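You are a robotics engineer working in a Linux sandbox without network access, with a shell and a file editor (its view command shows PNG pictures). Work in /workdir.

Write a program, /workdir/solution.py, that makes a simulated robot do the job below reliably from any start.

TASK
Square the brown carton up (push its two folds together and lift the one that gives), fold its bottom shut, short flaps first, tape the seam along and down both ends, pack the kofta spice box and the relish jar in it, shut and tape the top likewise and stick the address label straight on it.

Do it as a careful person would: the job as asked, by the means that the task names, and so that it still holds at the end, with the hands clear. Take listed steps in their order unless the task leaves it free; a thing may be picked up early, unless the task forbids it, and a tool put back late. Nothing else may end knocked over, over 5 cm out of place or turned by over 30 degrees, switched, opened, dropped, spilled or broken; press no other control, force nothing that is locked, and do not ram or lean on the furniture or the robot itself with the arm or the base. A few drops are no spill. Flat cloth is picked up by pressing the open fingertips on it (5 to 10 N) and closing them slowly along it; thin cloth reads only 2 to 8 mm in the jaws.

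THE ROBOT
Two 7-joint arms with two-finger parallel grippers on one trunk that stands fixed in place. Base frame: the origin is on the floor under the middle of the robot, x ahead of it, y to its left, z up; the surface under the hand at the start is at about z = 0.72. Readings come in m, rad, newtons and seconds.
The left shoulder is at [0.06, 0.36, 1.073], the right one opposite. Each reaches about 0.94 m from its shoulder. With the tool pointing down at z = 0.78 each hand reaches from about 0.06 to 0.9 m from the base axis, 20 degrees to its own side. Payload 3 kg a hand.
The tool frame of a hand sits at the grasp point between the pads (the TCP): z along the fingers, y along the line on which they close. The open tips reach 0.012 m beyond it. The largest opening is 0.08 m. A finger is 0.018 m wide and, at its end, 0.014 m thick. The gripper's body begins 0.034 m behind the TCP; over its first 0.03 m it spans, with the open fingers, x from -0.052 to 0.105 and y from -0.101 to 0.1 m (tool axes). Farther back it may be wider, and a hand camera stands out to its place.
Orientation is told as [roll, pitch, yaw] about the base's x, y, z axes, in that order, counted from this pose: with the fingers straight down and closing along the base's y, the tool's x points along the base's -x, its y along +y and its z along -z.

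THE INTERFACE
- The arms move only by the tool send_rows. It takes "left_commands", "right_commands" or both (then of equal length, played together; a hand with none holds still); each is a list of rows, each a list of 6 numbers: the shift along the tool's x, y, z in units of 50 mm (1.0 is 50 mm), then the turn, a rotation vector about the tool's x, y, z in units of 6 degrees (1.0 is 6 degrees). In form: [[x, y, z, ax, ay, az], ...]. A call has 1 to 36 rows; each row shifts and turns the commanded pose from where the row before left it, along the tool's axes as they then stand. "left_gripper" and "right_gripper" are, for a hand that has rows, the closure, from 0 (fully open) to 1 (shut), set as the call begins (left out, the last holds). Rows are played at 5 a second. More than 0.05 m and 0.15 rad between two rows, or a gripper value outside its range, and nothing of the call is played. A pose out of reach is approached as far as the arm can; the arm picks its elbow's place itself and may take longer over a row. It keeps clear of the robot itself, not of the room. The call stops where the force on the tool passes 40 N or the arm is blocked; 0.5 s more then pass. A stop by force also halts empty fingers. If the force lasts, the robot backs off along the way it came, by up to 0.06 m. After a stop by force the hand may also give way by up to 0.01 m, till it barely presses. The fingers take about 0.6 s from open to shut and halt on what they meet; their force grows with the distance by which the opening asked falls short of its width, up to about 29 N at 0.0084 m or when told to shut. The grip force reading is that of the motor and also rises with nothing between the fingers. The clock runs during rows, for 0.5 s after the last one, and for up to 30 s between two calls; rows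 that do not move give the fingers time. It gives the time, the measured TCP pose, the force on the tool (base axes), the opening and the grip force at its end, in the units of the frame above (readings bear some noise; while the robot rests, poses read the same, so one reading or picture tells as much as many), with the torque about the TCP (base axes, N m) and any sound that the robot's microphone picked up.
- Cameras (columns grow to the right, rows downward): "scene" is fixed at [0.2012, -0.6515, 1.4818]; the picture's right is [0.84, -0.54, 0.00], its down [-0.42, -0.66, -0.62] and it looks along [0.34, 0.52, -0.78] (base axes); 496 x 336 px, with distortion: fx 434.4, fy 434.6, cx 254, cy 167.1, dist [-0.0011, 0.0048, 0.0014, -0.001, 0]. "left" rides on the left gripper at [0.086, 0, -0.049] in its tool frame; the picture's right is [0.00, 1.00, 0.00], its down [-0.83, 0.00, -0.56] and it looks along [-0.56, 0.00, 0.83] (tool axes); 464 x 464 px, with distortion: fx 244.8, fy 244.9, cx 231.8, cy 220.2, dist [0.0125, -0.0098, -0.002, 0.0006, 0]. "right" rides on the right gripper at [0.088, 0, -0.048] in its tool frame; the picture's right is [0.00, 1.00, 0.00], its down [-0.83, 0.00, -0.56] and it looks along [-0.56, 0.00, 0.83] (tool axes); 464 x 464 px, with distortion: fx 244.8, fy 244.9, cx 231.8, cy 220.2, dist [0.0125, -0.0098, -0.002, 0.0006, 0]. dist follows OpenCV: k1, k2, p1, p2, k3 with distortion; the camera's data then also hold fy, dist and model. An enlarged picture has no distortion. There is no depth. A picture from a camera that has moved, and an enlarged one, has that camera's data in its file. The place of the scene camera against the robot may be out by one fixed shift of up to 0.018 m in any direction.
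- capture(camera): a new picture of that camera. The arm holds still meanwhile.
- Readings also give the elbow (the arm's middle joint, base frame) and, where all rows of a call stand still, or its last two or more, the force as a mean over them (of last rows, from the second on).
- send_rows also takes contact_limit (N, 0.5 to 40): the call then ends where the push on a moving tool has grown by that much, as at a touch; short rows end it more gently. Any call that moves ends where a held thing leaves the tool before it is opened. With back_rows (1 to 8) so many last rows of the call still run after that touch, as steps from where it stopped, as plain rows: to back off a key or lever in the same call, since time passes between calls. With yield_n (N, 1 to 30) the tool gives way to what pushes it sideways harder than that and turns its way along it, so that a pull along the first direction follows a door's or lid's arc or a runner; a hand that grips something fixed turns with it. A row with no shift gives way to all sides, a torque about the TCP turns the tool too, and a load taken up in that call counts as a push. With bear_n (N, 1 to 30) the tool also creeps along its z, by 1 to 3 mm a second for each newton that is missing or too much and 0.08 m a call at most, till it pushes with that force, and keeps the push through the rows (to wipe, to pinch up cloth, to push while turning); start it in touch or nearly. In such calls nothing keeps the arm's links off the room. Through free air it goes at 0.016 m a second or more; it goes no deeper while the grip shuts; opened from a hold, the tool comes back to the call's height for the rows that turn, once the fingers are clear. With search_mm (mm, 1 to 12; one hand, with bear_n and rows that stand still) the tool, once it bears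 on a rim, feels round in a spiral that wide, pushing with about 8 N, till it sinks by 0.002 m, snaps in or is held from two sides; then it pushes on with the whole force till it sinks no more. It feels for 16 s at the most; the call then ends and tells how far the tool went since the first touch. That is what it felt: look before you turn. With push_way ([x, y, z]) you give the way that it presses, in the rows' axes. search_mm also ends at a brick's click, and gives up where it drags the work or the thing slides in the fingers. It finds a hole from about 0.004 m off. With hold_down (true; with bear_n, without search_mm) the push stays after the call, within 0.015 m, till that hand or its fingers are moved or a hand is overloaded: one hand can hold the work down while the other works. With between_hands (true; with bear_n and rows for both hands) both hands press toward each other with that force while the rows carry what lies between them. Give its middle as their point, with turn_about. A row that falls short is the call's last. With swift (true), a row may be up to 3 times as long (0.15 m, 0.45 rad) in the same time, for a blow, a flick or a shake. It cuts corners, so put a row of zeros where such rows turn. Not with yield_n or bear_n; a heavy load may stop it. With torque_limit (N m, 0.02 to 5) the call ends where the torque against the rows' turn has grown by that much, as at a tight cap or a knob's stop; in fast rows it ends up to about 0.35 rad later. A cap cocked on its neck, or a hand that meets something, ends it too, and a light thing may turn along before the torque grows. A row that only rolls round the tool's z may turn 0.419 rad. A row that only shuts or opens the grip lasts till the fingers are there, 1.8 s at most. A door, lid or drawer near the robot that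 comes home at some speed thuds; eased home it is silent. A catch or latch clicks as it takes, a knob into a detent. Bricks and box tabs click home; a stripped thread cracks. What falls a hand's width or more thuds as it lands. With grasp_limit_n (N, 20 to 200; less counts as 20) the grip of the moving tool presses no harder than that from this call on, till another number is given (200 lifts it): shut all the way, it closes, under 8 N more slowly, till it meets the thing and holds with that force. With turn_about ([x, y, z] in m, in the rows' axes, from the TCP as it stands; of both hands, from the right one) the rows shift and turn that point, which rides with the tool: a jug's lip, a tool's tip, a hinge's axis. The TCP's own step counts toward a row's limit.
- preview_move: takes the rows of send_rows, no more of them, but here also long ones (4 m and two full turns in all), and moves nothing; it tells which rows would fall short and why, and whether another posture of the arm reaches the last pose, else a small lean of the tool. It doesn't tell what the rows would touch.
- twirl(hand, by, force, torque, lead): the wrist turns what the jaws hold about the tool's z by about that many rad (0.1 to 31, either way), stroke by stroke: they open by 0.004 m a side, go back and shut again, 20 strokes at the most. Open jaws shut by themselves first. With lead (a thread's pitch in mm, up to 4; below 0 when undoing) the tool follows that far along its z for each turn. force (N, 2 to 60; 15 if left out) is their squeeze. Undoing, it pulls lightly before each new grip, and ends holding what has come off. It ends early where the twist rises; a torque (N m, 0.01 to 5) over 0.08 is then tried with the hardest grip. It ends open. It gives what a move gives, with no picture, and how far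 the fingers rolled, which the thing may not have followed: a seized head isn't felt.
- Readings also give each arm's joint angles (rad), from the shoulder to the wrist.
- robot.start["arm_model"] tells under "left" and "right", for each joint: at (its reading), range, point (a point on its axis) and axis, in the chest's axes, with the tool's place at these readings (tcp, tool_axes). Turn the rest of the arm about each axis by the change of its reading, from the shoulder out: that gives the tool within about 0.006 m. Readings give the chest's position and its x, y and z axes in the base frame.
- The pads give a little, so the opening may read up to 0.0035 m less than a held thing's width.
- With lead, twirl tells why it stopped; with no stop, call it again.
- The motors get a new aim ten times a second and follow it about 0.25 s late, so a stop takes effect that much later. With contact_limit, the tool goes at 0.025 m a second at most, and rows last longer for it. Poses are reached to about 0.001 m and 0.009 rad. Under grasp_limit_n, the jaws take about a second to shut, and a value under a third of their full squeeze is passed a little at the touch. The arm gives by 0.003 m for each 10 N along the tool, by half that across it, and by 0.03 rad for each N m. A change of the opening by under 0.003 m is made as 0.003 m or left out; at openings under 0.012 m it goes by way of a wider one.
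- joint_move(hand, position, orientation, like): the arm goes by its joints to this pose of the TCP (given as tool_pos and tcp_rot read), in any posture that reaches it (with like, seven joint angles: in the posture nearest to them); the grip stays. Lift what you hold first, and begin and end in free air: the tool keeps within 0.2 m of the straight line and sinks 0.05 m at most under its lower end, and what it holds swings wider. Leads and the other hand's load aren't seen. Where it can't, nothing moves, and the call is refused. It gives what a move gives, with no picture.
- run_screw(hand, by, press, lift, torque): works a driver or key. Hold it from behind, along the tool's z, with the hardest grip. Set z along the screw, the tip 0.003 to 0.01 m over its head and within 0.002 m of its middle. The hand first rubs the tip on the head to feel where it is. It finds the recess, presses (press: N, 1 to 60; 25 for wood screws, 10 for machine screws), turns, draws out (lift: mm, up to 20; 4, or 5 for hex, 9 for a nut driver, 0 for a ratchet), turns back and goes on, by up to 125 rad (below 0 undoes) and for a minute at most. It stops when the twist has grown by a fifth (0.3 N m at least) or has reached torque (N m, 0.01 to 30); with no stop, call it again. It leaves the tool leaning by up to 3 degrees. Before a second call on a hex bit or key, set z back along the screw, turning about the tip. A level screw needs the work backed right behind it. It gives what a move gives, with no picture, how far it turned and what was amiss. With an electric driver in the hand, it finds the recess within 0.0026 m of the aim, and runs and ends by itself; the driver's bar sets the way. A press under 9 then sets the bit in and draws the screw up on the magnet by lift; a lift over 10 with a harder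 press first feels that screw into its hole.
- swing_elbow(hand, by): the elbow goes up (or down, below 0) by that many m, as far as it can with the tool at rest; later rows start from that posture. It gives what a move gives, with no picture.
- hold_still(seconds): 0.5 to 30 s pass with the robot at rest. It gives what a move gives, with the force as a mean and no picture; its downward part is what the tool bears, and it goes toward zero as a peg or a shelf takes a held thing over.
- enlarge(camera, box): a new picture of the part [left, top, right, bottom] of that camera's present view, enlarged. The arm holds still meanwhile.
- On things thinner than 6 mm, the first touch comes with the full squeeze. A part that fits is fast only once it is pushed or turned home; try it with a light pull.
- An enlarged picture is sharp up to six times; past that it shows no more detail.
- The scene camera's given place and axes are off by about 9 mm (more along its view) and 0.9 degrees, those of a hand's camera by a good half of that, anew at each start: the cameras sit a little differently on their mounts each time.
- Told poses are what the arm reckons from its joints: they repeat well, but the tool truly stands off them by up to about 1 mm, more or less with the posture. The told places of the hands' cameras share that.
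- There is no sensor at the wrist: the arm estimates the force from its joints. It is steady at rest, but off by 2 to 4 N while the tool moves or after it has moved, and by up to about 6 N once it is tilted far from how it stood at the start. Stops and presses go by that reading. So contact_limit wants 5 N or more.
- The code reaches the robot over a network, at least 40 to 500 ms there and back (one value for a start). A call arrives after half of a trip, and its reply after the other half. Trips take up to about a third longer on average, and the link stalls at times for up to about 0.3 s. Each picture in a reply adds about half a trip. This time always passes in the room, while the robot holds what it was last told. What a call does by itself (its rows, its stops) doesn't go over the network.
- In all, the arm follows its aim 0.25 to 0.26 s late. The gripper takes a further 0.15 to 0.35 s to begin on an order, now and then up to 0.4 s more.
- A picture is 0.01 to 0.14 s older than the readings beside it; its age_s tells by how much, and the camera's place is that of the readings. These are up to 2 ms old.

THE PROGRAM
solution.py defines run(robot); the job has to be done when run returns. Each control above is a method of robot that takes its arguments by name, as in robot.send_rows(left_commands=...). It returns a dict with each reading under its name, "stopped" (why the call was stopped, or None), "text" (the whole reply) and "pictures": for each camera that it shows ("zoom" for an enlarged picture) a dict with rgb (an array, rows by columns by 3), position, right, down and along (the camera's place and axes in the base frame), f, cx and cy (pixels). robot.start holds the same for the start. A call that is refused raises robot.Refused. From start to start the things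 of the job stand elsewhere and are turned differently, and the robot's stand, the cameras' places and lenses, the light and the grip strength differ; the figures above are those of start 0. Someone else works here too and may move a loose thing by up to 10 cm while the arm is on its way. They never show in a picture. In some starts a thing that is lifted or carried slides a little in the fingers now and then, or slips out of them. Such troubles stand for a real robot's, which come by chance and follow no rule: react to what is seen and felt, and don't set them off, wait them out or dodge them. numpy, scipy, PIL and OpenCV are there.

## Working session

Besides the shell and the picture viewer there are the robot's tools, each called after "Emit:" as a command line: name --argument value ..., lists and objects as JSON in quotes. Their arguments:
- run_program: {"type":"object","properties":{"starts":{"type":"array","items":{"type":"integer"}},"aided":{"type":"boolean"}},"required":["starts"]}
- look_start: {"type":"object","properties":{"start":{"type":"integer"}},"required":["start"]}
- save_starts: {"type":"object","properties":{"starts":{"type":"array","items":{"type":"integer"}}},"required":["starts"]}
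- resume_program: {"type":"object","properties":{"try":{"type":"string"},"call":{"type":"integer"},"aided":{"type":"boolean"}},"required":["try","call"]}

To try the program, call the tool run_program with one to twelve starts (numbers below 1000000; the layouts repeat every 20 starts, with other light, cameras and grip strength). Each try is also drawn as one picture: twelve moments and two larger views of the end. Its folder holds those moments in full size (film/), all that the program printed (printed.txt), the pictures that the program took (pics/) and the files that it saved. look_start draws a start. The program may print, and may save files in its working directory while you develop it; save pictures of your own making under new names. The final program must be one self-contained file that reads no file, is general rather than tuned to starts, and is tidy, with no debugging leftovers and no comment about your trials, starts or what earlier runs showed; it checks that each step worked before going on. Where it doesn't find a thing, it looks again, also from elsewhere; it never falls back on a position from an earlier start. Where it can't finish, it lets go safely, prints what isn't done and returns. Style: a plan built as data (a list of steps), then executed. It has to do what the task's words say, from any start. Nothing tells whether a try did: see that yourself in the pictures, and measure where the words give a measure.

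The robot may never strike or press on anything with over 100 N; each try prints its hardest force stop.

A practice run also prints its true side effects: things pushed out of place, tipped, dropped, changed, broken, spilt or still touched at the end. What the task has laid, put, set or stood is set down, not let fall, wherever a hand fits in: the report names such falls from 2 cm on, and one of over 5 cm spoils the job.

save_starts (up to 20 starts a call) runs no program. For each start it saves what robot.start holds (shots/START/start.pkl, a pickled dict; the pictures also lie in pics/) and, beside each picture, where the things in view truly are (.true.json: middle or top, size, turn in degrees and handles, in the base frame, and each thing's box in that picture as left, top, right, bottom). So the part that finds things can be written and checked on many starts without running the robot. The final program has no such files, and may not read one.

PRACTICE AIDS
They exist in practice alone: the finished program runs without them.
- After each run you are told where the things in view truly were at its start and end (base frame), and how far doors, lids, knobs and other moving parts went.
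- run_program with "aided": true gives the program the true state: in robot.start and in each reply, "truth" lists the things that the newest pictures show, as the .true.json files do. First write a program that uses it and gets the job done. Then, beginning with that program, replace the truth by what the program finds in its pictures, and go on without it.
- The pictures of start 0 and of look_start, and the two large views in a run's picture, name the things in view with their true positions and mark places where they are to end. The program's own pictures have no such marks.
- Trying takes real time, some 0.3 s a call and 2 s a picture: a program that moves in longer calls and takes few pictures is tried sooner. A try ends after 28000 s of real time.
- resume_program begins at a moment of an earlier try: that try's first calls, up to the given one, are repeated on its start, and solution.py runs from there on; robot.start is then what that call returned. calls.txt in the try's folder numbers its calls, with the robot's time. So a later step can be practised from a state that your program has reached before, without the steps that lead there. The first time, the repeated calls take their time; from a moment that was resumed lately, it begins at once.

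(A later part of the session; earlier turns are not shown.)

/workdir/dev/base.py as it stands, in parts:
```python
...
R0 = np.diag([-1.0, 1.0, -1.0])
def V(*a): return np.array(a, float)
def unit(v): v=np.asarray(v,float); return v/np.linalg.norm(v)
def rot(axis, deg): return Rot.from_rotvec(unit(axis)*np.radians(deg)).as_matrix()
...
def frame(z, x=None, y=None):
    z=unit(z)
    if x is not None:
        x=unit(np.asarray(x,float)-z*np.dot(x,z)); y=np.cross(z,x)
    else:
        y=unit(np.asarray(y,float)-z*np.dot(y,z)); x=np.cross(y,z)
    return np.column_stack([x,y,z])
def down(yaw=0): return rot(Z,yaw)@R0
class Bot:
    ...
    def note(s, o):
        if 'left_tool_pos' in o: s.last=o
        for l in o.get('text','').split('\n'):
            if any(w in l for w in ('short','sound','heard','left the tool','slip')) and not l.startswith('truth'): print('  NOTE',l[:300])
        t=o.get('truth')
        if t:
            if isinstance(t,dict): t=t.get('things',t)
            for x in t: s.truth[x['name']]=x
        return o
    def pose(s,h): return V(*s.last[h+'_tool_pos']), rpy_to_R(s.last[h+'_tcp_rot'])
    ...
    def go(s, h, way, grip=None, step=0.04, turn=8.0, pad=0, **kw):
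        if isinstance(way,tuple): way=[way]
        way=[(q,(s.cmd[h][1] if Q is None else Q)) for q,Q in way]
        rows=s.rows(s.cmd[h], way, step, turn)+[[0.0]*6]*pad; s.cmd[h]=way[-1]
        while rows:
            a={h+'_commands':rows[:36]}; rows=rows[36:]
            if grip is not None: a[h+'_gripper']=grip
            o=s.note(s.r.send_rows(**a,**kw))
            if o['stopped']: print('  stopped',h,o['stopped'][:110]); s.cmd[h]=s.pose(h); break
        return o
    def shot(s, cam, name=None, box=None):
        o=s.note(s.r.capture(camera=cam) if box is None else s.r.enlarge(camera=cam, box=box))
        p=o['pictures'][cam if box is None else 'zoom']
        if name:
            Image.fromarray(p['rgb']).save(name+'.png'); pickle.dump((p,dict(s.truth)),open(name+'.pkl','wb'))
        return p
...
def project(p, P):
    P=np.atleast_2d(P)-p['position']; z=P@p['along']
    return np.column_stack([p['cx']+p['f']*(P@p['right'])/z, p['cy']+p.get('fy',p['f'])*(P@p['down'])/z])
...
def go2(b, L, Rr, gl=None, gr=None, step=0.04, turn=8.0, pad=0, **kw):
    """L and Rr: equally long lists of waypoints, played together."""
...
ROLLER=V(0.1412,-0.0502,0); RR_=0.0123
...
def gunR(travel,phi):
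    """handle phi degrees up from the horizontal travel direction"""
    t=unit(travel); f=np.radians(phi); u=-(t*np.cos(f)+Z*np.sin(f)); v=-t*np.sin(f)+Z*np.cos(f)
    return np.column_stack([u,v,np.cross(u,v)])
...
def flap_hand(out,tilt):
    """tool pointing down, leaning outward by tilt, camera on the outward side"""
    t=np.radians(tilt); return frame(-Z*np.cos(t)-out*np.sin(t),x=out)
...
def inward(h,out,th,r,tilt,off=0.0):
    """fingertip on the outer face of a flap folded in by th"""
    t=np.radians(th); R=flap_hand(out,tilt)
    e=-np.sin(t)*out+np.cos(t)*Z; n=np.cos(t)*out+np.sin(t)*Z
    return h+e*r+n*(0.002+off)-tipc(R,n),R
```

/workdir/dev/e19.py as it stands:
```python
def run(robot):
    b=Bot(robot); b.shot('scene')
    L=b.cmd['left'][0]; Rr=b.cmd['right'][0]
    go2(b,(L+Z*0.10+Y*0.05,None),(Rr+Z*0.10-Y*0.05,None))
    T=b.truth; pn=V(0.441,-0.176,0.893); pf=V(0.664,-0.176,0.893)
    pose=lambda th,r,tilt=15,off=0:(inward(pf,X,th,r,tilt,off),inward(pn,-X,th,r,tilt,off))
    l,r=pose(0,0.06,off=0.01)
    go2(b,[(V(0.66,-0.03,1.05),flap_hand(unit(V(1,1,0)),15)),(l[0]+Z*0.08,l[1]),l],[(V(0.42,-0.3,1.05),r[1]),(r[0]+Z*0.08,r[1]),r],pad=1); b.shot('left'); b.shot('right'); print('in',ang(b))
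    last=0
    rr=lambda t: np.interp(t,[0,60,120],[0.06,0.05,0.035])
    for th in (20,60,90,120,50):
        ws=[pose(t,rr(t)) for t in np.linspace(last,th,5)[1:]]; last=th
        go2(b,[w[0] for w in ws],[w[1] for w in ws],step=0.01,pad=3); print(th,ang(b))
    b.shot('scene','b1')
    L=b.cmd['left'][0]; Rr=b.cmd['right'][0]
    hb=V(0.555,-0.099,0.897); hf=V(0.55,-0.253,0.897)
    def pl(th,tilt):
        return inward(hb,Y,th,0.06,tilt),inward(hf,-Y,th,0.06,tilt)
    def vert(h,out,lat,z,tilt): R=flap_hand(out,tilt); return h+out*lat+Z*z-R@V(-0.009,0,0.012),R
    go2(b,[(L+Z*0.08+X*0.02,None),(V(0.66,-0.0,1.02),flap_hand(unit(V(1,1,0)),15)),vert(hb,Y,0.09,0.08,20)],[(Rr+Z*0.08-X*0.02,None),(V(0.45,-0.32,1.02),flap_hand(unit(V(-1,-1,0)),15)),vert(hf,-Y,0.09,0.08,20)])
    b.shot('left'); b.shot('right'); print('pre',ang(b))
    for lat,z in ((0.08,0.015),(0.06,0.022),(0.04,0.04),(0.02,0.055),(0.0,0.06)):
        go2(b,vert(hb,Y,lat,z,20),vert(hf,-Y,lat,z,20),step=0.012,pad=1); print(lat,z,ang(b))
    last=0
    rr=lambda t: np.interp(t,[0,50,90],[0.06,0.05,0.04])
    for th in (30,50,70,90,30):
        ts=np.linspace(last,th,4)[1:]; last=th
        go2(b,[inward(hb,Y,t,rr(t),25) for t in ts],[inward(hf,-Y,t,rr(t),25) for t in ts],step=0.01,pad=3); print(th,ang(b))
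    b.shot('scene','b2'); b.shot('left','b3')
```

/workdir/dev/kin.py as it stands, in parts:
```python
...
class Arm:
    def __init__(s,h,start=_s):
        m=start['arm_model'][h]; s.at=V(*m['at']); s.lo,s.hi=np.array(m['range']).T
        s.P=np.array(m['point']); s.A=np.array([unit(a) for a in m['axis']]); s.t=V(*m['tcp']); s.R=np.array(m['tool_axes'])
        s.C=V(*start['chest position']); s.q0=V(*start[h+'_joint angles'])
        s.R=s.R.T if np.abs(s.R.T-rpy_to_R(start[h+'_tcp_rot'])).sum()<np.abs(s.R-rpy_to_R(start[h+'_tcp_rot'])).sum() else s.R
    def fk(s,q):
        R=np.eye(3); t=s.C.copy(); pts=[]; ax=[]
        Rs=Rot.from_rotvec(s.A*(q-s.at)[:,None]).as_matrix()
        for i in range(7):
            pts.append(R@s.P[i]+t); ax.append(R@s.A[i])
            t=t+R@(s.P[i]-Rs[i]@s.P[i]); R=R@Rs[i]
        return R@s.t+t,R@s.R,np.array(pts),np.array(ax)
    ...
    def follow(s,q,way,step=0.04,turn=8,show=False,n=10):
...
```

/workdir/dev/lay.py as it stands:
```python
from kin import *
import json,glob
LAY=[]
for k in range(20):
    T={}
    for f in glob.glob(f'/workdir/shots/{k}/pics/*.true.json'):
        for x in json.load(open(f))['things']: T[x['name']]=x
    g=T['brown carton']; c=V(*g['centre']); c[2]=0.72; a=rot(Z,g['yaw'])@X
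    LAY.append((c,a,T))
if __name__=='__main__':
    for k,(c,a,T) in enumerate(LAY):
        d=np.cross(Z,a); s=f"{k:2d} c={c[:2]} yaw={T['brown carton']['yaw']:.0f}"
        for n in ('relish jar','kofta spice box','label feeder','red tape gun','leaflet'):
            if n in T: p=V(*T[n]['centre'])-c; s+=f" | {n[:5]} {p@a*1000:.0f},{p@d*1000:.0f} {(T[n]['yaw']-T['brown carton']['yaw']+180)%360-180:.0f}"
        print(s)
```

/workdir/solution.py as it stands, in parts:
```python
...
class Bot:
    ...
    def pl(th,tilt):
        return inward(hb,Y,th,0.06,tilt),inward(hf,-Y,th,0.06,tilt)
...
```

Emit:
resume_program --try "031_start21" --call 83 --aided true

```text
start 21: the program ran to its end; ended at 194 s after 26 calls; force stops 0; side effects: none; picture: runs/032_start21/film.png
truly, at the start (base frame, m): brown carton middle [0.55, -0.175, 0.722], turned -90.0 degrees; kofta spice box middle [0.508, 0.16, 0.74], turned 68.0 degrees; brown carton inside top [0.505, -0.175, 0.798], turned -90.0 degrees; relish jar middle [0.414, 0.169, 0.752], turned 52.0 degrees; address label middle [0.645, 0.08, 0.795], turned -90.0 degrees; brown carton back bottom flap middle [0.461, -0.325, 0.731], turned to 0.0 degrees (shut 90.0, open 0.0); brown carton back wall middle [0.55, -0.325, 0.731], turned to 178.0 degrees (shut 90.0, open 0.0); label feeder middle [0.671, 0.08, 0.757], turned -90.0 degrees; brown carton front bottom flap middle [0.461, -0.175, 0.722], turned to 0.0 degrees (shut 90.0, open 0.0); brown carton left bottom flap middle [0.465, -0.14, 0.728], turned to 0.0 degrees (shut 90.0, open 0.0); brown carton left wall middle [0.55, -0.14, 0.728], turned to 2.0 degrees (shut 90.0, open 0.0); brown carton back top flap middle [0.639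, -0.325, 0.731], turned to 0.0 degrees (shut 90.0, open 0.0); brown carton front top flap middle [0.639, -0.175, 0.722], turned to 0.0 degrees (shut 90.0, open 0.0); brown carton left top flap middle [0.635, -0.14, 0.728], turned to 0.0 degrees (shut 90.0, open 0.0); red tape gun middle [0.514, -0.606, 0.749], turned 10.0 degrees
truly, at the end (base frame, m): brown carton middle [0.55, -0.253, 0.846], turned 0.0 degrees; kofta spice box middle [0.508, 0.16, 0.74], turned 68.0 degrees; brown carton inside top [0.55, -0.176, 0.891], turned 0.0 degrees; relish jar middle [0.414, 0.169, 0.752], turned 52.0 degrees; address label middle [0.645, 0.08, 0.795], turned -90.0 degrees; brown carton front bottom flap middle [0.55, -0.287, 0.915], turned to -62.3 degrees (shut 90.0, open 0.0); brown carton back bottom flap middle [0.555, -0.066, 0.915], turned to -61.8 degrees (shut 90.0, open 0.0); brown carton left bottom flap middle [0.441, -0.176, 0.931], turned to 0.0 degrees (shut 90.0, open 0.0); brown carton back wall middle [0.555, -0.099, 0.846], turned to 92.1 degrees (shut 90.0, open 0.0); brown carton right bottom flap middle [0.664, -0.176, 0.931], turned to -0.0 degrees (shut 90.0, open 0.0); brown carton left wall middle [0.441, -0.176, 0.846], turned to 87.9 degrees (shut 90.0, open 0.0); brown carton right wall middle [0.664, -0.176, 0.846], turned to 87.9 degrees (shut 90.0, open 0.0); brown carton back top flap middle [0.555, -0.099, 0.758], turned to 0.2 degrees (shut 90.0, open 0.0); brown carton front top flap middle [0.55, -0.253, 0.758], turned to 0.3 degrees (shut 90.0, open 0.0); brown carton left top flap middle [0.441, -0.176, 0.762], turned to 0.0 degrees (shut 90.0, open 0.0); brown carton right top flap middle [0.664, -0.176, 0.762], turned to -0.0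 degrees (shut 90.0, open 0.0)
truly, parts that move: brown carton back bottom flap turns from 90 (shut) to 0 (open) degrees: 0 at the start, -117.3 to 0 on the way, -61.8 at the end; brown carton back wall turns from 90 (shut) to 0 (open) degrees: 178 at the start, 80.4 to 178 on the way, 92.1 at the end; brown carton front bottom flap turns from 90 (shut) to 0 (open) degrees: 0 at the start, -117.8 to 0.1 on the way, -62.3 at the end; brown carton left bottom flap turns from 90 (shut) to 0 (open) degrees: 0 at the start, 0 to 0 on the way, 0 at the end; brown carton left wall turns from 90 (shut) to 0 (open) degrees: 2 at the start, 2 to 99.6 on the way, 87.9 at the end; brown carton back top flap turns from 90 (shut) to 0 (open) degrees: 0 at the start, -1.2 to 0.6 on the way, 0.2 at the end; brown carton front top flap turns from 90 (shut) to 0 (open) degrees: 0 at the start, 0 to 1.5 on the way, 0.3 at the end; brown carton left top flap turns from 90 (shut) to 0 (open) degrees: 0 at the start, 0 to 0 on the way, 0 at the end
  NOTE left hand out of reach, approached as far as the arm can: row 15 (row 15: the arm is stretched; short by 0.017 m and 0.087 rad)
in c=[0.55, -0.253, 0.846] y0.0 t90 w87.9 bot [0.0, -0.0, -62.3, -61.8] top [0.0, -0.0, 0.3, 0.2] FL[-1.9 -0.6  0.2] FR[ 0.   0.7 -2. ]
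20 c=[0.55, -0.253, 0.846] y0.0 t90 w87.9 bot [0.0, -0.0, -62.3, -61.8] top [0.0, -0.0, 0.3, 0.2] FL[-1.4  1.2 -1.6] FR[-1.3  0.5 -2. ]
60 c=[0.55, -0.253, 0.846] y0.0 t90 w87.9 bot [0.0, -0.0, -62.3, -61.8] top [0.0, -0.0, 0.3, 0.2] FL[ 0.2 -1.2 -1.3] FR[-1.5  0.5 -0.5]
90 c=[0.55, -0.253, 0.846] y0.0 t90 w87.9 bot [0.0, -0.0, -62.3, -61.8] top [0.0, -0.0, 0.3, 0.2] FL[-0.5  0.6 -2.2] FR[-1.4  0.8  0.4]
120 c=[0.55, -0.253, 0.846] y0.0 t90 w87.9 bot [0.0, -0.0, -62.3, -61.8] top [0.0, -0.0, 0.3, 0.2] FL[-0.9  1.2 -0.7] FR[0.5 1.8 0.4]
50 c=[0.55, -0.253, 0.846] y0.0 t90 w87.9 bot [0.0, -0.0, -62.3, -61.8] top [0.0, -0.0, 0.3, 0.2] FL[-1.  -0.6 -0.4] FR[ 0.1  0.9 -3.9]
pre c=[0.55, -0.253, 0.846] y0.0 t90 w87.9 bot [0.0, -0.0, -62.3, -61.8] top [0.0, -0.0, 0.3, 0.2] FL[-1.4 -0.4 -1.4] FR[-1.3 -0.4 -1.2]
0.08 0.015 c=[0.55, -0.253, 0.846] y0.0 t90 w87.9 bot [0.0, -0.0, -62.3, -61.8] top [0.0, -0.0, 0.3, 0.2] FL[-0.8  1.2 -1.1] FR[-0.8  1.5 -0.5]
0.06 0.022 c=[0.55, -0.253, 0.846] y0.0 t90 w87.9 bot [0.0, -0.0, -62.3, -61.8] top [0.0, -0.0, 0.3, 0.2] FL[-0.9  1.3 -1.1] FR[-0.2 -0.1 -0.9]
0.04 0.04 c=[0.55, -0.253, 0.846] y0.0 t90 w87.9 bot [0.0, -0.0, -62.3, -61.8] top [0.0, -0.0, 0.3, 0.2] FL[-1.9  0.5 -1.8] FR[-0.6 -1.1 -2.6]
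0.02 0.055 c=[0.55, -0.253, 0.846] y0.0 t90 w87.9 bot [0.0, -0.0, -62.3, -61.8] top [0.0, -0.0, 0.3, 0.2] FL[-0.7  2.6 -2.5] FR[-0.2  0.6 -1.8]
0.0 0.06 c=[0.55, -0.253, 0.846] y0.0 t90 w87.9 bot [0.0, -0.0, -62.3, -61.8] top [0.0, -0.0, 0.3, 0.2] FL[ 0.2  1.1 -2.3] FR[ 0.6  0.6 -2.1]
30 c=[0.55, -0.253, 0.846] y0.0 t90 w87.9 bot [0.0, -0.0, -62.3, -61.8] top [0.0, -0.0, 0.3, 0.2] FL[-1.7  0.5 -1.8] FR[-1.   0.2 -0.7]
50 c=[0.55, -0.253, 0.846] y0.0 t90 w87.9 bot [0.0, -0.0, -62.3, -61.8] top [0.0, -0.0, 0.3, 0.2] FL[-2.1  1.2 -2.1] FR[-0.8  0.9  0. ]
70 c=[0.55, -0.253, 0.846] y0.0 t90 w87.9 bot [0.0, -0.0, -62.3, -61.8] top [0.0, -0.0, 0.3, 0.2] FL[-1.4  0.7 -1.7] FR[-1.   0.7 -0.4]
90 c=[0.55, -0.253, 0.846] y0.0 t90 w87.9 bot [0.0, -0.0, -62.3, -61.8] top [0.0, -0.0, 0.3, 0.2] FL[-0.9 -0.1 -1.3] FR[1.  0.7 1. ]
30 c=[0.55, -0.253, 0.846] y0.0 t90 w87.9 bot [0.0, -0.0, -62.3, -61.8] top [0.0, -0.0, 0.3, 0.2] FL[-2.4  1.5 -2.2] FR[-1.5  2.  -2.2]
```

```bash
cd /workdir/dev; cat ortho.py; cat > o2.py <<'EOF'
from lay import *
def ortho(p,x0,x1,y0,y1,res,z=0.72):
    xs=np.arange(x1,x0,-res); ys=np.arange(y1,y0,-res)
    G=np.stack(np.meshgrid(xs,ys,indexing='ij'),-1).reshape(-1,2); G=np.c_[G,np.full(len(G),z)]
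    uv=project(p,G).astype(np.float32); zz=(G-p['position'])@p['along']; uv[zz<0.01]=-1
    uv=uv.reshape(len(xs),len(ys),2)
    return cv2.remap(p['rgb'],uv[...,0],uv[...,1],cv2.INTER_LINEAR)
ims=[]
for k in range(20):
    s=pickle.load(open(f'/workdir/shots/{k}/start.pkl','rb')); res=0.004
    im=None
    for cam in ('scene','right','left'):
        p=s['pictures'][cam]; p={**p,**{n:V(*p[n]) for n in('position','right','down','along')}}
        o=ortho(p,0.1,1.05,-0.8,0.45,res)
        if cam!='scene':
            m=p['rgb'].copy(); m[:]=255; m[285:]=0; o2=ortho({**p,'rgb':m},0.1,1.05,-0.8,0.45,res)[...,0]>200
            im[o2]=o[o2]
        else: im=o
    im=im.copy()
    px=lambda P:(int((0.45-P[1])/res),int((1.05-P[0])/res))
    for x in np.arange(0.2,1.01,0.2): cv2.line(im,px((x,0.45)),px((x,0.42)),(255,255,0))
    cv2.line(im,px((0.1,0)),px((0.15,0)),(255,255,0))
    for n,t in LAY[k][2].items():
        if 'size' in t and 'centre' in t and n!='brown carton':
            R=rot(Z,t['yaw']); c=V(*t['centre']); h=V(*t['size'])/2
            cv2.polylines(im,[np.array([px(c+R@V(i*h[0],j*h[1],0)) for i,j in((1,1),(1,-1),(-1,-1),(-1,1))])],True,(255,0,255))
    cv2.putText(im,str(k),(5,20),0,0.7,(0,255,255),2); ims.append(im)
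Image.fromarray(np.vstack([np.hstack(ims[i*5:i*5+5]) for i in range(4)])).save('/workdir/m0.png')
EOF
python3 o2.py
```

```text
from base import *
def ortho(p, origin, ex, ey, xr, yr, res=0.0005):
    xs=np.arange(xr[0],xr[1],res); ys=np.arange(yr[1],yr[0],-res)
    G=origin+xs[None,:,None]*ex+ys[:,None,None]*ey
    uv=project(p,G.reshape(-1,3)).reshape(len(ys),len(xs),2).astype(np.float32)
    return cv2.remap(p['rgb'],uv[...,0],uv[...,1],cv2.INTER_CUBIC)
def grid(im,xr,yr,res,step=0.01):
    im=im.copy()
    for x in np.arange(np.ceil(xr[0]/step)*step,xr[1],step):
        u=int(round((x-xr[0])/res)); im[::4,min(u,im.shape[1]-1)]=(0,255,255)
        if round(x/step)%2==0: cv2.putText(im,f'{x*1000:.0f}',(u+2,12),0,0.4,(255,255,0),1)
    for y in np.arange(np.ceil(yr[0]/step)*step,yr[1],step):
        v=int(round((yr[1]-y)/res)); im[min(v,im.shape[0]-1),::4]=(0,255,255)
        cv2.putText(im,f'{y*1000:.0f}',(2,v-2),0,0.4,(255,255,0),1)
    return im
```

View /workdir/m0.png

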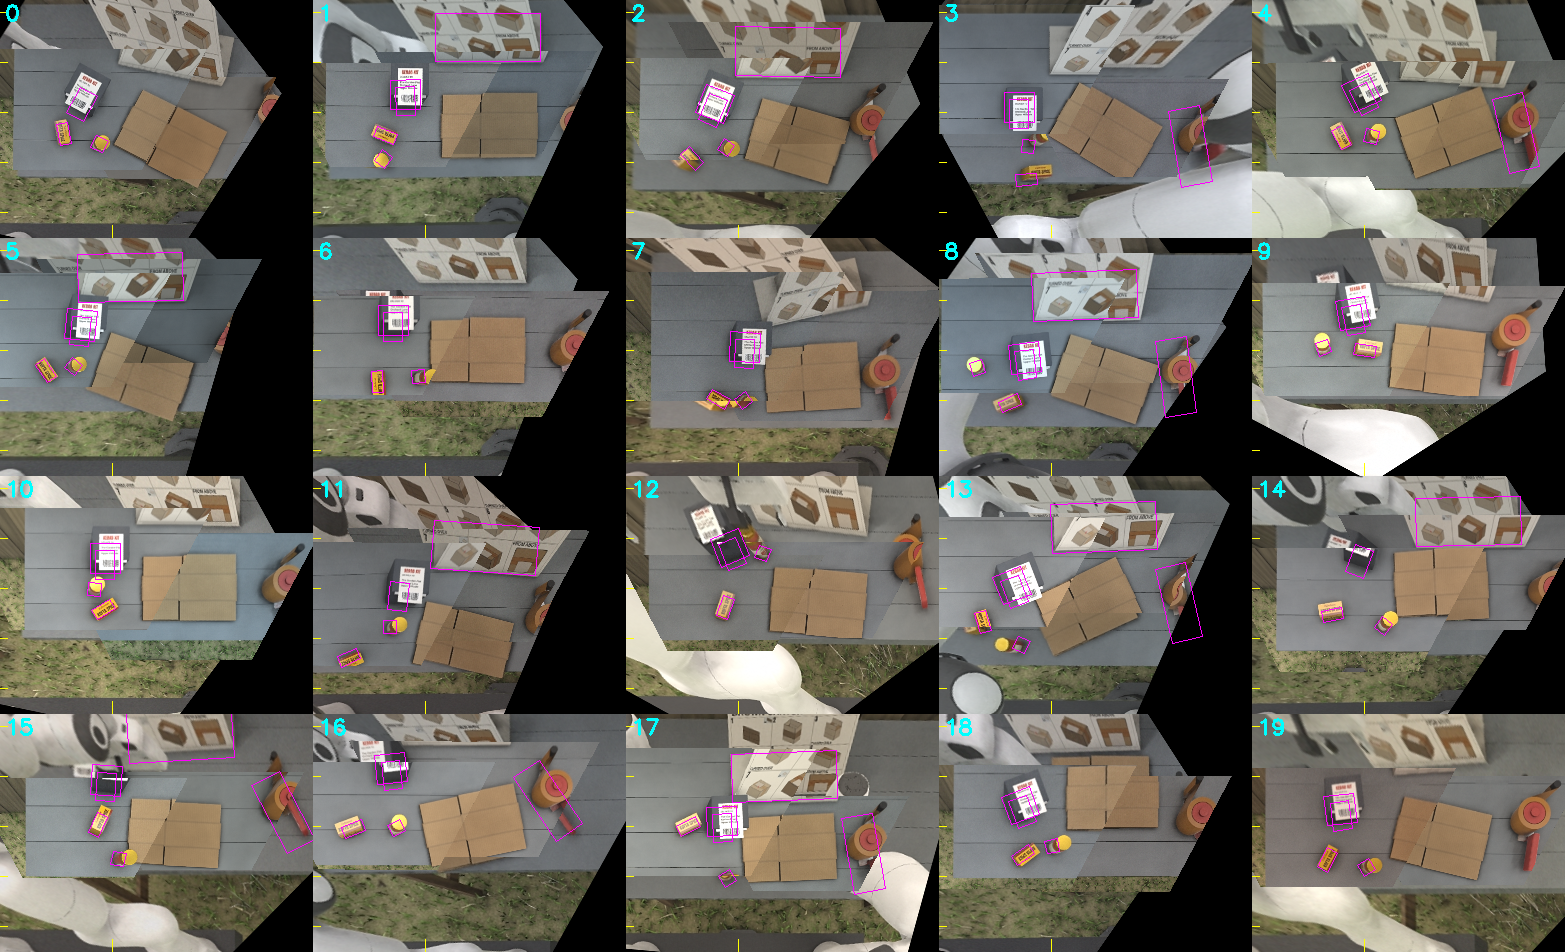

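```bash
cd /workdir/dev; cat > k3.py <<'EOF'
from lay import *
import sys
L,Rr=Arm('left'),Arm('right')
def segd(p,q,r,s):
    t=np.linspace(0,1,9)[:,None]; A=p+(q-p)*t; B=r+(s-r)*t
    return np.linalg.norm(A[:,None]-B[None],axis=2).min()
def caps(arm,q):
    p,R,pts,ax=arm.fk(q); z=R[:,2]
    return [(pts[1],pts[3],0.065),(pts[3],pts[5],0.058),(pts[5],p-z*0.24,0.055),(p-z*0.26,p-z*0.13,0.048)]
def clear(ql,qr): return min(segd(a[0],a[1],b[0],b[1])-a[2]-b[2] for a in caps(L,ql) for b in caps(Rr,qr))
def gunpose(roller,travel,phi):
    Rg=gunR(travel,phi); R=Rg@R0
    return roller-Rg@(ROLLER-V(-0.045,-0.0172,0)),R
def run2(wl,wr):
    ql,w1,e1=L.follow(L.q0,wl,step=0.08,turn=15,n=8); qr,w2,e2=Rr.follow(Rr.q0,wr,step=0.08,turn=15,n=8)
    f=lambda w,e:f"{w[0]:.2f}j{w[1]}"+('!' if e>0.004 else ' ')
    return f"{f(w1,e1)}{f(w2,e2)}c{clear(ql,qr):.2f}"
def yawpath(p,R,y):
    return [(p+Z*0.1,down(y/2)),(p+Z*0.08,down(y)),(p,R)]
if __name__=='__main__':
  for psi in (0,-20,-35,-50):
    A=rot(Z,psi)@X; N=np.cross(Z,A)
    for x,y in ((0.47,-0.15),(0.47,-0.25),(0.58,-0.15),(0.58,-0.25)):
        s=f"{psi} {x} {y}: "
        for zt in (0.822,0.897):
            C=V(x,y,zt)
            s+=' S '+run2(yawpath(*inward(C-A*0.11,-A,0,0.06,15),psi)+[inward(C-A*0.11,-A,110,0.035,15)],yawpath(*inward(C+A*0.11,A,0,0.06,15),180+psi)+[inward(C+A*0.11,A,110,0.035,15)])
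            if zt<0.85:
                s+=' L '+run2(yawpath(*inward(C+N*0.075,N,-60,0.075,20),psi-90)+[inward(C+N*0.075,N,90,0.04,25)],yawpath(*inward(C-N*0.075,-N,-60,0.075,20),psi+90)+[inward(C-N*0.075,-N,90,0.04,25)])
            w=[gunpose(C+Z*0.1,-A,70),gunpose(C+A*0.13+Z*0.05,-A,125),gunpose(C+A*0.13-Z*0.05,-A,125),gunpose(C+A*0.13+Z*0.012,-A,110),gunpose(C+Z*0.012,-A,80),gunpose(C-A*0.13+Z*0.012,-A,50),gunpose(C-A*0.13-Z*0.05,-A,40)]
            q,w2,e2=Rr.follow(Rr.q0,w,step=0.08,turn=15,n=8); s+=f" T {w2[0]:.2f}j{w2[1]}@{w2[2]}"+('!' if e2>0.004 else ' ')+'|'
        print(s,flush=True)
EOF
time python3 k3.py
```

```text
0 0.47 -0.15:  S 0.54j7 0.80j4 c0.04 L 0.67j4 0.35j4 c0.08 T 0.00j4@5!| S 0.64j7 0.82j4 c0.02 T 0.00j4@5!|
0 0.47 -0.25:  S 0.56j7 0.72j7 c0.02 L 0.76j4 0.37j4 c0.08 T 0.00j4@5!| S 0.62j7 0.69j7 c-0.01 T 0.00j4@5!|
0 0.58 -0.15:  S 0.78j7 0.87j4 c0.02 L 0.84j4 0.72j4 c0.08 T 0.15j4@6 | S 0.80j4 0.88j4 c0.01 T 0.07j4@6 |
0 0.58 -0.25:  S 0.78j7 0.79j7 c0.00 L 0.78j2 0.73j4 c0.08 T 0.00j4@3!| S 0.79j4 0.76j7 c-0.01 T 0.13j4@6 |
-20 0.47 -0.15:  S 0.69j4 0.79j4 c0.07 L 0.76j4 0.16j4 c0.08 T 0.00j4@5 | S 0.71j4 0.80j4 c0.05 T 0.00j4@5 |
-20 0.47 -0.25:  S 0.72j4 0.76j4 c0.04 L 0.80j4 0.16j4 c0.08 T 0.00j4@5!| S 0.73j4 0.76j4 c0.03 T 0.00j4@5!|
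-20 0.58 -0.15:  S 0.77j4 0.85j4 c0.07 L 0.84j4 0.51j4 c0.08 T 0.06j4@5 | S 0.79j4 0.87j4 c0.06 T 0.02j4@6 |
-20 0.58 -0.25:  S 0.79j4 0.84j4 c0.04 L 0.68j2 0.52j4 c0.08 T 0.00j4@5 | S 0.80j4 0.85j4 c0.03 T 0.00j4@5 |
-35 0.47 -0.15:  S 0.62j4 0.75j4 c0.08 L 0.77j4 0.01j4 c0.08 T 0.00j4@5 | S 0.63j4 0.76j4 c0.08 T 0.00j5@5!|
-35 0.47 -0.25:  S 0.72j4 0.70j4 c0.06 L 0.81j4 0.00j4 c0.08 T 0.00j4@5!| S 0.74j4 0.70j4 c0.05 T 0.00j4@5!|
-35 0.58 -0.15:  S 0.79j4 0.86j4 c0.09 L 0.81j2 0.38j4 c0.08 T 0.00j5@5!| S 0.79j4 0.87j4 c0.09 T 0.00j5@6 |
-35 0.58 -0.25:  S 0.79j4 0.84j4 c0.07 L 0.58j2 0.37j4 c0.08 T 0.01j4@6 | S 0.80j4 0.86j4 c0.06 T 0.00j4@6 |
-50 0.47 -0.15:  S 0.57j4 0.67j4 c0.09 L 0.80j4 0.00j4!c0.08 T 0.00j5@5!| S 0.59j4 0.67j4 c0.10 T 0.00j5@5!|
-50 0.47 -0.25:  S 0.73j4 0.62j4 c0.08 L 0.76j2 0.00j4 c0.08 T 0.00j4@5!| S 0.74j4 0.62j4 c0.08 T 0.00j4@5!|
-50 0.58 -0.15:  S 0.80j4 0.84j4 c0.11 L 0.64j2 0.28j4 c0.08 T 0.00j5@5!| S 0.83j4 0.85j4 c0.10 T 0.00j5@5!|
-50 0.58 -0.25:  S 0.82j4 0.82j4 c0.09 L 0.24j4!0.25j4 c0.08 T 0.00j5@5!| S 0.84j4 0.84j4 c0.09 T 0.00j5@5!|
real	0m8.641s
user	0m8.259s
sys	0m0.182s
```

```bash
cd /workdir/dev; python3 - <<'EOF'
s=open('base.py').read()
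s=s.replace("""        t=o.get('truth')
""","""        if 'out of reach' in o.get('text',''): raise RuntimeError('short')
        t=o.get('truth')
""")
open('base.py','w').write(s)
s=open('e19.py').read()
s=s.replace("pose=lambda th,r,tilt=15,off=0:(inward(pf,X,th,r,tilt,off),inward(pn,-X,th,r,tilt,off))","pose=lambda th,r,tilt=20,off=0:(inward(pn,-X,th,r,tilt,off),inward(pf,X,th,r,tilt,off))")
s=s.replace("go2(b,[(V(0.66,-0.03,1.05),flap_hand(unit(V(1,1,0)),15)),(l[0]+Z*0.08,l[1]),l],[(V(0.42,-0.3,1.05),r[1]),(r[0]+Z*0.08,r[1]),r],pad=1)","go2(b,[(V(0.44,-0.03,1.05),flap_hand(unit(V(-1,1,0)),15)),(l[0]+Z*0.08,l[1]),l],[(V(0.66,-0.32,1.05),flap_hand(unit(V(1,-1,0)),15)),(r[0]+Z*0.08,r[1]),r],pad=1)")
s=s.replace("[(L+Z*0.08+X*0.02,None),(V(0.66,-0.0,1.02),flap_hand(unit(V(1,1,0)),15)),vert(hb,Y,0.09,0.08,20)],[(Rr+Z*0.08-X*0.02,None),(V(0.45,-0.32,1.02),flap_hand(unit(V(-1,-1,0)),15)),vert(hf,-Y,0.09,0.08,20)]","[(L+Z*0.08-X*0.02,None),(V(0.45,-0.03,1.02),flap_hand(unit(V(-1,1,0)),15)),vert(hb,Y,0.09,0.08,20)],[(Rr+Z*0.08+X*0.02,None),(V(0.65,-0.32,1.02),flap_hand(unit(V(1,-1,0)),15)),vert(hf,-Y,0.09,0.08,20)]")
open('e19.py','w').write(s)
EOF
cat base.py e19.py > ../solution.py
```

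```text
(no output)
```

Emit:
resume_program --try "031_start21" --call 83 --aided true

```text
start 21: the program crashed; ended at 157 s after 3 calls; force stops 0; side effects: none; picture: runs/033_start21/film.png
truly, at the start (base frame, m): brown carton middle [0.55, -0.175, 0.722], turned -90.0 degrees; kofta spice box middle [0.508, 0.16, 0.74], turned 68.0 degrees; brown carton inside top [0.505, -0.175, 0.798], turned -90.0 degrees; relish jar middle [0.414, 0.169, 0.752], turned 52.0 degrees; address label middle [0.645, 0.08, 0.795], turned -90.0 degrees; brown carton back bottom flap middle [0.461, -0.325, 0.731], turned to 0.0 degrees (shut 90.0, open 0.0); brown carton back wall middle [0.55, -0.325, 0.731], turned to 178.0 degrees (shut 90.0, open 0.0); label feeder middle [0.671, 0.08, 0.757], turned -90.0 degrees; brown carton front bottom flap middle [0.461, -0.175, 0.722], turned to 0.0 degrees (shut 90.0, open 0.0); brown carton left bottom flap middle [0.465, -0.14, 0.728], turned to 0.0 degrees (shut 90.0, open 0.0); brown carton left wall middle [0.55, -0.14, 0.728], turned to 2.0 degrees (shut 90.0, open 0.0); brown carton back top flap middle [0.639, -0.325, 0.731], turned to 0.0 degrees (shut 90.0, open 0.0); brown carton front top flap middle [0.639, -0.175, 0.722], turned to 0.0 degrees (shut 90.0, open 0.0); brown carton left top flap middle [0.635, -0.14, 0.728], turned to 0.0 degrees (shut 90.0, open 0.0); red tape gun middle [0.514, -0.606, 0.749], turned 10.0 degrees
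truly, at the end (base frame, m): brown carton middle [0.55, -0.253, 0.846], turned 0.0 degrees; kofta spice box middle [0.508, 0.16, 0.74], turned 68.0 degrees; brown carton inside top [0.55, -0.176, 0.891], turned 0.0 degrees; relish jar middle [0.414, 0.169, 0.752], turned 52.0 degrees; address label middle [0.645, 0.08, 0.795], turned -90.0 degrees; brown carton right bottom flap middle [0.664, -0.176, 0.931], turned to -0.0 degrees (shut 90.0, open 0.0); brown carton left bottom flap middle [0.441, -0.176, 0.931], turned to 0.0 degrees (shut 90.0, open 0.0); brown carton right wall middle [0.664, -0.176, 0.846], turned to 87.9 degrees (shut 90.0, open 0.0); brown carton left wall middle [0.441, -0.176, 0.846], turned to 87.9 degrees (shut 90.0, open 0.0); brown carton back bottom flap middle [0.555, -0.066, 0.915], turned to -61.8 degrees (shut 90.0, open 0.0); brown carton front bottom flap middle [0.55, -0.287, 0.915], turned to -62.3 degrees (shut 90.0, open 0.0); brown carton back wall middle [0.555, -0.099, 0.846], turned to 92.1 degrees (shut 90.0, open 0.0); brown carton right top flap middle [0.664, -0.176, 0.762], turned to -0.0 degrees (shut 90.0, open 0.0); brown carton left top flap middle [0.441, -0.176, 0.762], turned to 0.0 degrees (shut 90.0, open 0.0); leaflet middle [0.899, -0.25, 0.853], turned -90.0 degrees; brown carton back top flap middle [0.555, -0.099, 0.758], turned to 0.2 degrees (shut 90.0, open 0.0)
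truly, parts that move: brown carton back bottom flap turns from 90 (shut) to 0 (open) degrees: 0 at the start, -61.8 to 0 on the way, -61.8 at the end; brown carton back wall turns from 90 (shut) to 0 (open) degrees: 178 at the start, 92.1 to 178 on the way, 92.1 at the end; brown carton front bottom flap turns from 90 (shut) to 0 (open) degrees: 0 at the start, -62.3 to 0 on the way, -62.3 at the end; brown carton left bottom flap turns from 90 (shut) to 0 (open) degrees: 0 at the start, 0 to 0 on the way, 0 at the end; brown carton left wall turns from 90 (shut) to 0 (open) degrees: 2 at the start, 2 to 87.9 on the way, 87.9 at the end; brown carton back top flap turns from 90 (shut) to 0 (open) degrees: 0 at the start, 0 to 0.2 on the way, 0.2 at the end; brown carton front top flap turns from 90 (shut) to 0 (open) degrees: 0 at the start, 0 to 0.3 on the way, 0.3 at the end; brown carton left top flap turns from 90 (shut) to 0 (open) degrees: 0 at the start, 0 to 0 on the way, 0 at the end
  NOTE left hand out of reach, approached as far as the arm can: row 12 (row 12: the arm would meet the other arm; short by 0.014 m and 0.07 rad)
Traceback (most recent call last):
  File "solution.py", line 204, in run
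    go2(b,[(V(0.44,-0.03,1.05),flap_hand(unit(V(-1,1,0)),15)),(l[0]+Z*0.08,l[1]),l],[(V(0.66,-0.32,1.05),flap_hand(unit(V(1,-1,0)),15)),(r[0]+Z*0.08,r[1]),r],pad=1); b.shot('left'); b.shot('right'); print('in',ang(b))
    ~~~^^^^^^^^^^^^^^^^^^^^^^^^^^^^^^^^^^^^^^^^^^^^^^^^^^^^^^^^^^^^^^^^^^^^^^^^^^^^^^^^^^^^^^^^^^^^^^^^^^^^^^^^^^^^^^^^^^^^^^^^^^^^^^^^^^^^^^^^^^^^^^^^^^^^^^^^^^^^^
  File "solution.py", line 93, in go2
    o=b.note(b.r.send_rows(**a,**kw))
  File "solution.py", line 27, in note
    if 'out of reach' in o.get('text',''): raise RuntimeError('short')
                                           ^^^^^^^^^^^^^^^^^^^^^^^^^^^
RuntimeError: short
```

```bash
cd /workdir/dev; sed -i 's/pose=lambda th,r,tilt=20/pose=lambda th,r,tilt=35/; s/flap_hand(unit(V(1,-1,0)),15)),(r\[0\]+Z\*0.08/flap_hand(unit(V(1,-1,0)),25)),(r[0]+Z*0.08/' e19.py; cat base.py e19.py > ../solution.py
```

```text
(no output)
```

Emit:
resume_program --try "031_start21" --call 83 --aided true

```text
start 21: the program crashed; ended at 156 s after 3 calls; force stops 0; side effects: none; picture: runs/034_start21/film.png
truly, at the start (base frame, m): brown carton middle [0.55, -0.175, 0.722], turned -90.0 degrees; kofta spice box middle [0.508, 0.16, 0.74], turned 68.0 degrees; brown carton inside top [0.505, -0.175, 0.798], turned -90.0 degrees; relish jar middle [0.414, 0.169, 0.752], turned 52.0 degrees; address label middle [0.645, 0.08, 0.795], turned -90.0 degrees; brown carton back bottom flap middle [0.461, -0.325, 0.731], turned to 0.0 degrees (shut 90.0, open 0.0); brown carton back wall middle [0.55, -0.325, 0.731], turned to 178.0 degrees (shut 90.0, open 0.0); label feeder middle [0.671, 0.08, 0.757], turned -90.0 degrees; brown carton front bottom flap middle [0.461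, -0.175, 0.722], turned to 0.0 degrees (shut 90.0, open 0.0); brown carton left bottom flap middle [0.465, -0.14, 0.728], turned to 0.0 degrees (shut 90.0, open 0.0); brown carton left wall middle [0.55, -0.14, 0.728], turned to 2.0 degrees (shut 90.0, open 0.0); brown carton back top flap middle [0.639, -0.325, 0.731], turned to 0.0 degrees (shut 90.0, open 0.0); brown carton front top flap middle [0.639, -0.175, 0.722], turned to 0.0 degrees (shut 90.0, open 0.0); brown carton left top flap middle [0.635, -0.14, 0.728], turned to 0.0 degrees (shut 90.0, open 0.0); red tape gun middle [0.514, -0.606, 0.749], turned 10.0 degrees
truly, at the end (base frame, m): brown carton middle [0.55, -0.253, 0.846], turned 0.0 degrees; kofta spice box middle [0.508, 0.16, 0.74], turned 68.0 degrees; address label middle [0.645, 0.08, 0.795], turned -90.0 degrees; brown carton right bottom flap middle [0.664, -0.176, 0.931], turned to -0.0 degrees (shut 90.0, open 0.0); brown carton left bottom flap middle [0.441, -0.176, 0.931], turned to 0.0 degrees (shut 90.0, open 0.0); brown carton right wall middle [0.664, -0.176, 0.846], turned to 87.9 degrees (shut 90.0, open 0.0); brown carton back bottom flap middle [0.555, -0.066, 0.915], turned to -61.8 degrees (shut 90.0, open 0.0); brown carton left wall middle [0.441, -0.176, 0.846], turned to 87.9 degrees (shut 90.0, open 0.0); brown carton front bottom flap middle [0.55, -0.287, 0.915], turned to -62.3 degrees (shut 90.0, open 0.0); brown carton back wall middle [0.555, -0.099, 0.846], turned to 92.1 degrees (shut 90.0, open 0.0); brown carton right top flap middle [0.664, -0.176, 0.762], turned to -0.0 degrees (shut 90.0, open 0.0); brown carton left top flap middle [0.441, -0.176, 0.762], turned to 0.0 degrees (shut 90.0, open 0.0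); brown carton back top flap middle [0.555, -0.099, 0.758], turned to 0.2 degrees (shut 90.0, open 0.0); brown carton front top flap middle [0.55, -0.253, 0.758], turned to 0.3 degrees (shut 90.0, open 0.0); leaflet middle [0.899, -0.25, 0.853], turned -90.0 degrees; label feeder middle [0.671, 0.08, 0.757], turned -90.0 degrees
truly, parts that move: brown carton back bottom flap turns from 90 (shut) to 0 (open) degrees: 0 at the start, -61.8 to 0 on the way, -61.8 at the end; brown carton back wall turns from 90 (shut) to 0 (open) degrees: 178 at the start, 92.1 to 178 on the way, 92.1 at the end; brown carton front bottom flap turns from 90 (shut) to 0 (open) degrees: 0 at the start, -62.3 to 0 on the way, -62.3 at the end; brown carton left bottom flap turns from 90 (shut) to 0 (open) degrees: 0 at the start, 0 to 0 on the way, 0 at the end; brown carton left wall turns from 90 (shut) to 0 (open) degrees: 2 at the start, 2 to 87.9 on the way, 87.9 at the end; brown carton back top flap turns from 90 (shut) to 0 (open) degrees: 0 at the start, 0 to 0.2 on the way, 0.2 at the end; brown carton front top flap turns from 90 (shut) to 0 (open) degrees: 0 at the start, 0 to 0.3 on the way, 0.3 at the end; brown carton left top flap turns from 90 (shut) to 0 (open) degrees: 0 at the start, 0 to 0 on the way, 0 at the end
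  NOTE left hand out of reach, approached as far as the arm can: row 12 (row 12: the arm would meet the other arm; short by 0.021 m and 0.122 rad)
Traceback (most recent call last):
  File "solution.py", line 204, in run
    go2(b,[(V(0.44,-0.03,1.05),flap_hand(unit(V(-1,1,0)),15)),(l[0]+Z*0.08,l[1]),l],[(V(0.66,-0.32,1.05),flap_hand(unit(V(1,-1,0)),25)),(r[0]+Z*0.08,r[1]),r],pad=1); b.shot('left'); b.shot('right'); print('in',ang(b))
    ~~~^^^^^^^^^^^^^^^^^^^^^^^^^^^^^^^^^^^^^^^^^^^^^^^^^^^^^^^^^^^^^^^^^^^^^^^^^^^^^^^^^^^^^^^^^^^^^^^^^^^^^^^^^^^^^^^^^^^^^^^^^^^^^^^^^^^^^^^^^^^^^^^^^^^^^^^^^^^^^
  File "solution.py", line 93, in go2
    o=b.note(b.r.send_rows(**a,**kw))
  File "solution.py", line 27, in note
    if 'out of reach' in o.get('text',''): raise RuntimeError('short')
                                           ^^^^^^^^^^^^^^^^^^^^^^^^^^^
RuntimeError: short
```

```bash
cd /workdir/dev; cat > e20.py <<'EOF'
def run(robot):
    b=Bot(robot)
    print(b.pose('left'),b.pose('right'))
    for h in('left','right'): print(b.last[h+'_joint angles'],b.last[h+'_elbow'])
    def pv(h,way):
        rows=b.rows(b.pose(h),way,0.01,2)[:36]
        o=robot.preview_move(**{h+'_commands':rows}); print(h,len(rows),o['text'][:400].replace('\n',' | '))
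    p,R=b.pose('left')
    for d in (-Y,X,-X,Z,-Z): pv('left',[(p+d*0.1,R)])
    p,R=b.pose('right')
    for d in (Y,X,-X,Z,-Z): pv('right',[(p+d*0.1,R)])
    b.shot('scene','b1')
EOF
cat base.py e20.py > ../solution.py; tail -2 ../runs/034_start21/calls.txt
```

```text
85 151.6 s send_rows
86 156.3 s send_rows
```

Emit:
resume_program --try "034_start21" --call 86

```text
start 21: the program crashed; ended at 156 s after 0 calls; force stops 0; side effects: none; picture: runs/035_start21/film.png
truly, at the start (base frame, m): brown carton middle [0.55, -0.175, 0.722], turned -90.0 degrees; kofta spice box middle [0.508, 0.16, 0.74], turned 68.0 degrees; brown carton inside top [0.505, -0.175, 0.798], turned -90.0 degrees; relish jar middle [0.414, 0.169, 0.752], turned 52.0 degrees; address label middle [0.645, 0.08, 0.795], turned -90.0 degrees; brown carton back bottom flap middle [0.461, -0.325, 0.731], turned to 0.0 degrees (shut 90.0, open 0.0); brown carton back wall middle [0.55, -0.325, 0.731], turned to 178.0 degrees (shut 90.0, open 0.0); label feeder middle [0.671, 0.08, 0.757], turned -90.0 degrees; brown carton front bottom flap middle [0.461, -0.175, 0.722], turned to 0.0 degrees (shut 90.0, open 0.0); brown carton left bottom flap middle [0.465, -0.14, 0.728], turned to 0.0 degrees (shut 90.0, open 0.0); brown carton left wall middle [0.55, -0.14, 0.728], turned to 2.0 degrees (shut 90.0, open 0.0); brown carton back top flap middle [0.639, -0.325, 0.731], turned to 0.0 degrees (shut 90.0, open 0.0); brown carton front top flap middle [0.639, -0.175, 0.722], turned to 0.0 degrees (shut 90.0, open 0.0); brown carton left top flap middle [0.635, -0.14, 0.728], turned to 0.0 degrees (shut 90.0, open 0.0); red tape gun middle [0.514, -0.606, 0.749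], turned 10.0 degrees
truly, at the end (base frame, m): brown carton middle [0.55, -0.253, 0.846], turned 0.0 degrees; kofta spice box middle [0.508, 0.16, 0.74], turned 68.0 degrees; address label middle [0.645, 0.08, 0.795], turned -90.0 degrees; brown carton right bottom flap middle [0.664, -0.176, 0.931], turned to -0.0 degrees (shut 90.0, open 0.0); brown carton left bottom flap middle [0.441, -0.176, 0.931], turned to 0.0 degrees (shut 90.0, open 0.0); brown carton right wall middle [0.664, -0.176, 0.846], turned to 87.9 degrees (shut 90.0, open 0.0); brown carton back bottom flap middle [0.555, -0.066, 0.915], turned to -61.8 degrees (shut 90.0, open 0.0); brown carton left wall middle [0.441, -0.176, 0.846], turned to 87.9 degrees (shut 90.0, open 0.0); brown carton front bottom flap middle [0.55, -0.287, 0.915], turned to -62.3 degrees (shut 90.0, open 0.0); brown carton back wall middle [0.555, -0.099, 0.846], turned to 92.1 degrees (shut 90.0, open 0.0); brown carton right top flap middle [0.664, -0.176, 0.762], turned to -0.0 degrees (shut 90.0, open 0.0); brown carton left top flap middle [0.441, -0.176, 0.762], turned to 0.0 degrees (shut 90.0, open 0.0); brown carton back top flap middle [0.555, -0.099, 0.758], turned to 0.2 degrees (shut 90.0, open 0.0); brown carton front top flap middle [0.55, -0.253, 0.758], turned to 0.3 degrees (shut 90.0, open 0.0); leaflet middle [0.899, -0.25, 0.853], turned -90.0 degrees; label feeder middle [0.671, 0.08, 0.757], turned -90.0 degrees
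truly, parts that move: brown carton back bottom flap turns from 90 (shut) to 0 (open) degrees: 0 at the start, -61.8 to 0 on the way, -61.8 at the end; brown carton back wall turns from 90 (shut) to 0 (open) degrees: 178 at the start, 92.1 to 178 on the way, 92.1 at the end; brown carton front bottom flap turns from 90 (shut) to 0 (open) degrees: 0 at the start, -62.3 to 0 on the way, -62.3 at the end; brown carton left bottom flap turns from 90 (shut) to 0 (open) degrees: 0 at the start, 0 to 0 on the way, 0 at the end; brown carton left wall turns from 90 (shut) to 0 (open) degrees: 2 at the start, 2 to 87.9 on the way, 87.9 at the end; brown carton back top flap turns from 90 (shut) to 0 (open) degrees: 0 at the start, 0 to 0.2 on the way, 0.2 at the end; brown carton front top flap turns from 90 (shut) to 0 (open) degrees: 0 at the start, 0 to 0.3 on the way, 0.3 at the end; brown carton left top flap turns from 90 (shut) to 0 (open) degrees: 0 at the start, 0 to 0 on the way, 0 at the end
  NOTE left hand out of reach, approached as far as the arm can: row 12 (row 12: the arm would meet the other arm; short by 0.021 m and 0.122 rad)
Traceback (most recent call last):
  File "solution.py", line 198, in run
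    b=Bot(robot)
  File "solution.py", line 22, in __init__
    s.r=robot; s.last=robot.start; s.truth={}; s.note(robot.start); s.n=0; s.cmd={h:s.pose(h) for h in ('left','right')}
                                               ~~~~~~^^^^^^^^^^^^^
  File "solution.py", line 27, in note
    if 'out of reach' in o.get('text',''): raise RuntimeError('short')
                                           ^^^^^^^^^^^^^^^^^^^^^^^^^^^
RuntimeError: short
```

```bash
cd /workdir/dev; sed -i "s/if 'out of reach' in o.get('text',''): raise/if 'out of reach' in o.get('text','') and o is not s.r.start and getattr(s,'strict',True): raise/" base.py; cat > e20.py <<'EOF'
def run(robot):
    b=Bot(robot); b.strict=False; out=[]
    def rec(tag):
        b.cmd={h:b.pose(h) for h in b.cmd}
        out.append((tag,[b.last[h+'_joint angles'] for h in('left','right')],b.last['text'][:200],b.cmd.copy())); pickle.dump(out,open('lim.pkl','wb'))
    rec('start')
    b.note=lambda o:(setattr(b,'last',o),o)[1]
    def apart(RL,RR,pl,pr):
        go2(b,(b.cmd['left'][0]+V(0,0.12,0.0),None),(b.cmd['right'][0]-V(0,0.12,0),None)); b.cmd={h:b.pose(h) for h in b.cmd}
        go2(b,(V(pl[0],0.05,pl[2]),RL),(V(pr[0],-0.4,pr[2]),RR)); b.cmd={h:b.pose(h) for h in b.cmd}
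        go2(b,(V(pl[0],0.05,pl[2]),RL),(V(*pr),RR)); b.cmd={h:b.pose(h) for h in b.cmd}
        b.go('left',(V(*pl),RL),step=0.01); rec(str((pl,pr)))
    z=1.03
    apart(flap_hand(-X,15),flap_hand(X,15),(0.44,-0.3,z),(0.66,-0.176,z))
    apart(flap_hand(-X,0),flap_hand(X,0),(0.44,-0.3,z),(0.66,-0.176,z))
    apart(flap_hand(Y,0),flap_hand(-Y,0),(0.55,-0.25,z),(0.55,-0.25,z))
    apart(flap_hand(Y,20),flap_hand(-Y,20),(0.55,-0.25,z),(0.55,-0.25,z))
    apart(flap_hand(Y,45),flap_hand(-Y,45),(0.55,-0.25,z),(0.55,-0.25,z))
    apart(down(0),down(0),(0.55,-0.25,z),(0.55,-0.25,z))
    apart(down(0),frame(Y,x=Z),(0.55,-0.35,z),(0.55,-0.2,z+0.15))
    apart(down(0),frame(Y,x=Z),(0.45,-0.35,z),(0.6,-0.2,z+0.15))
EOF
cat base.py e20.py > ../solution.py
```

```text
(no output)
```

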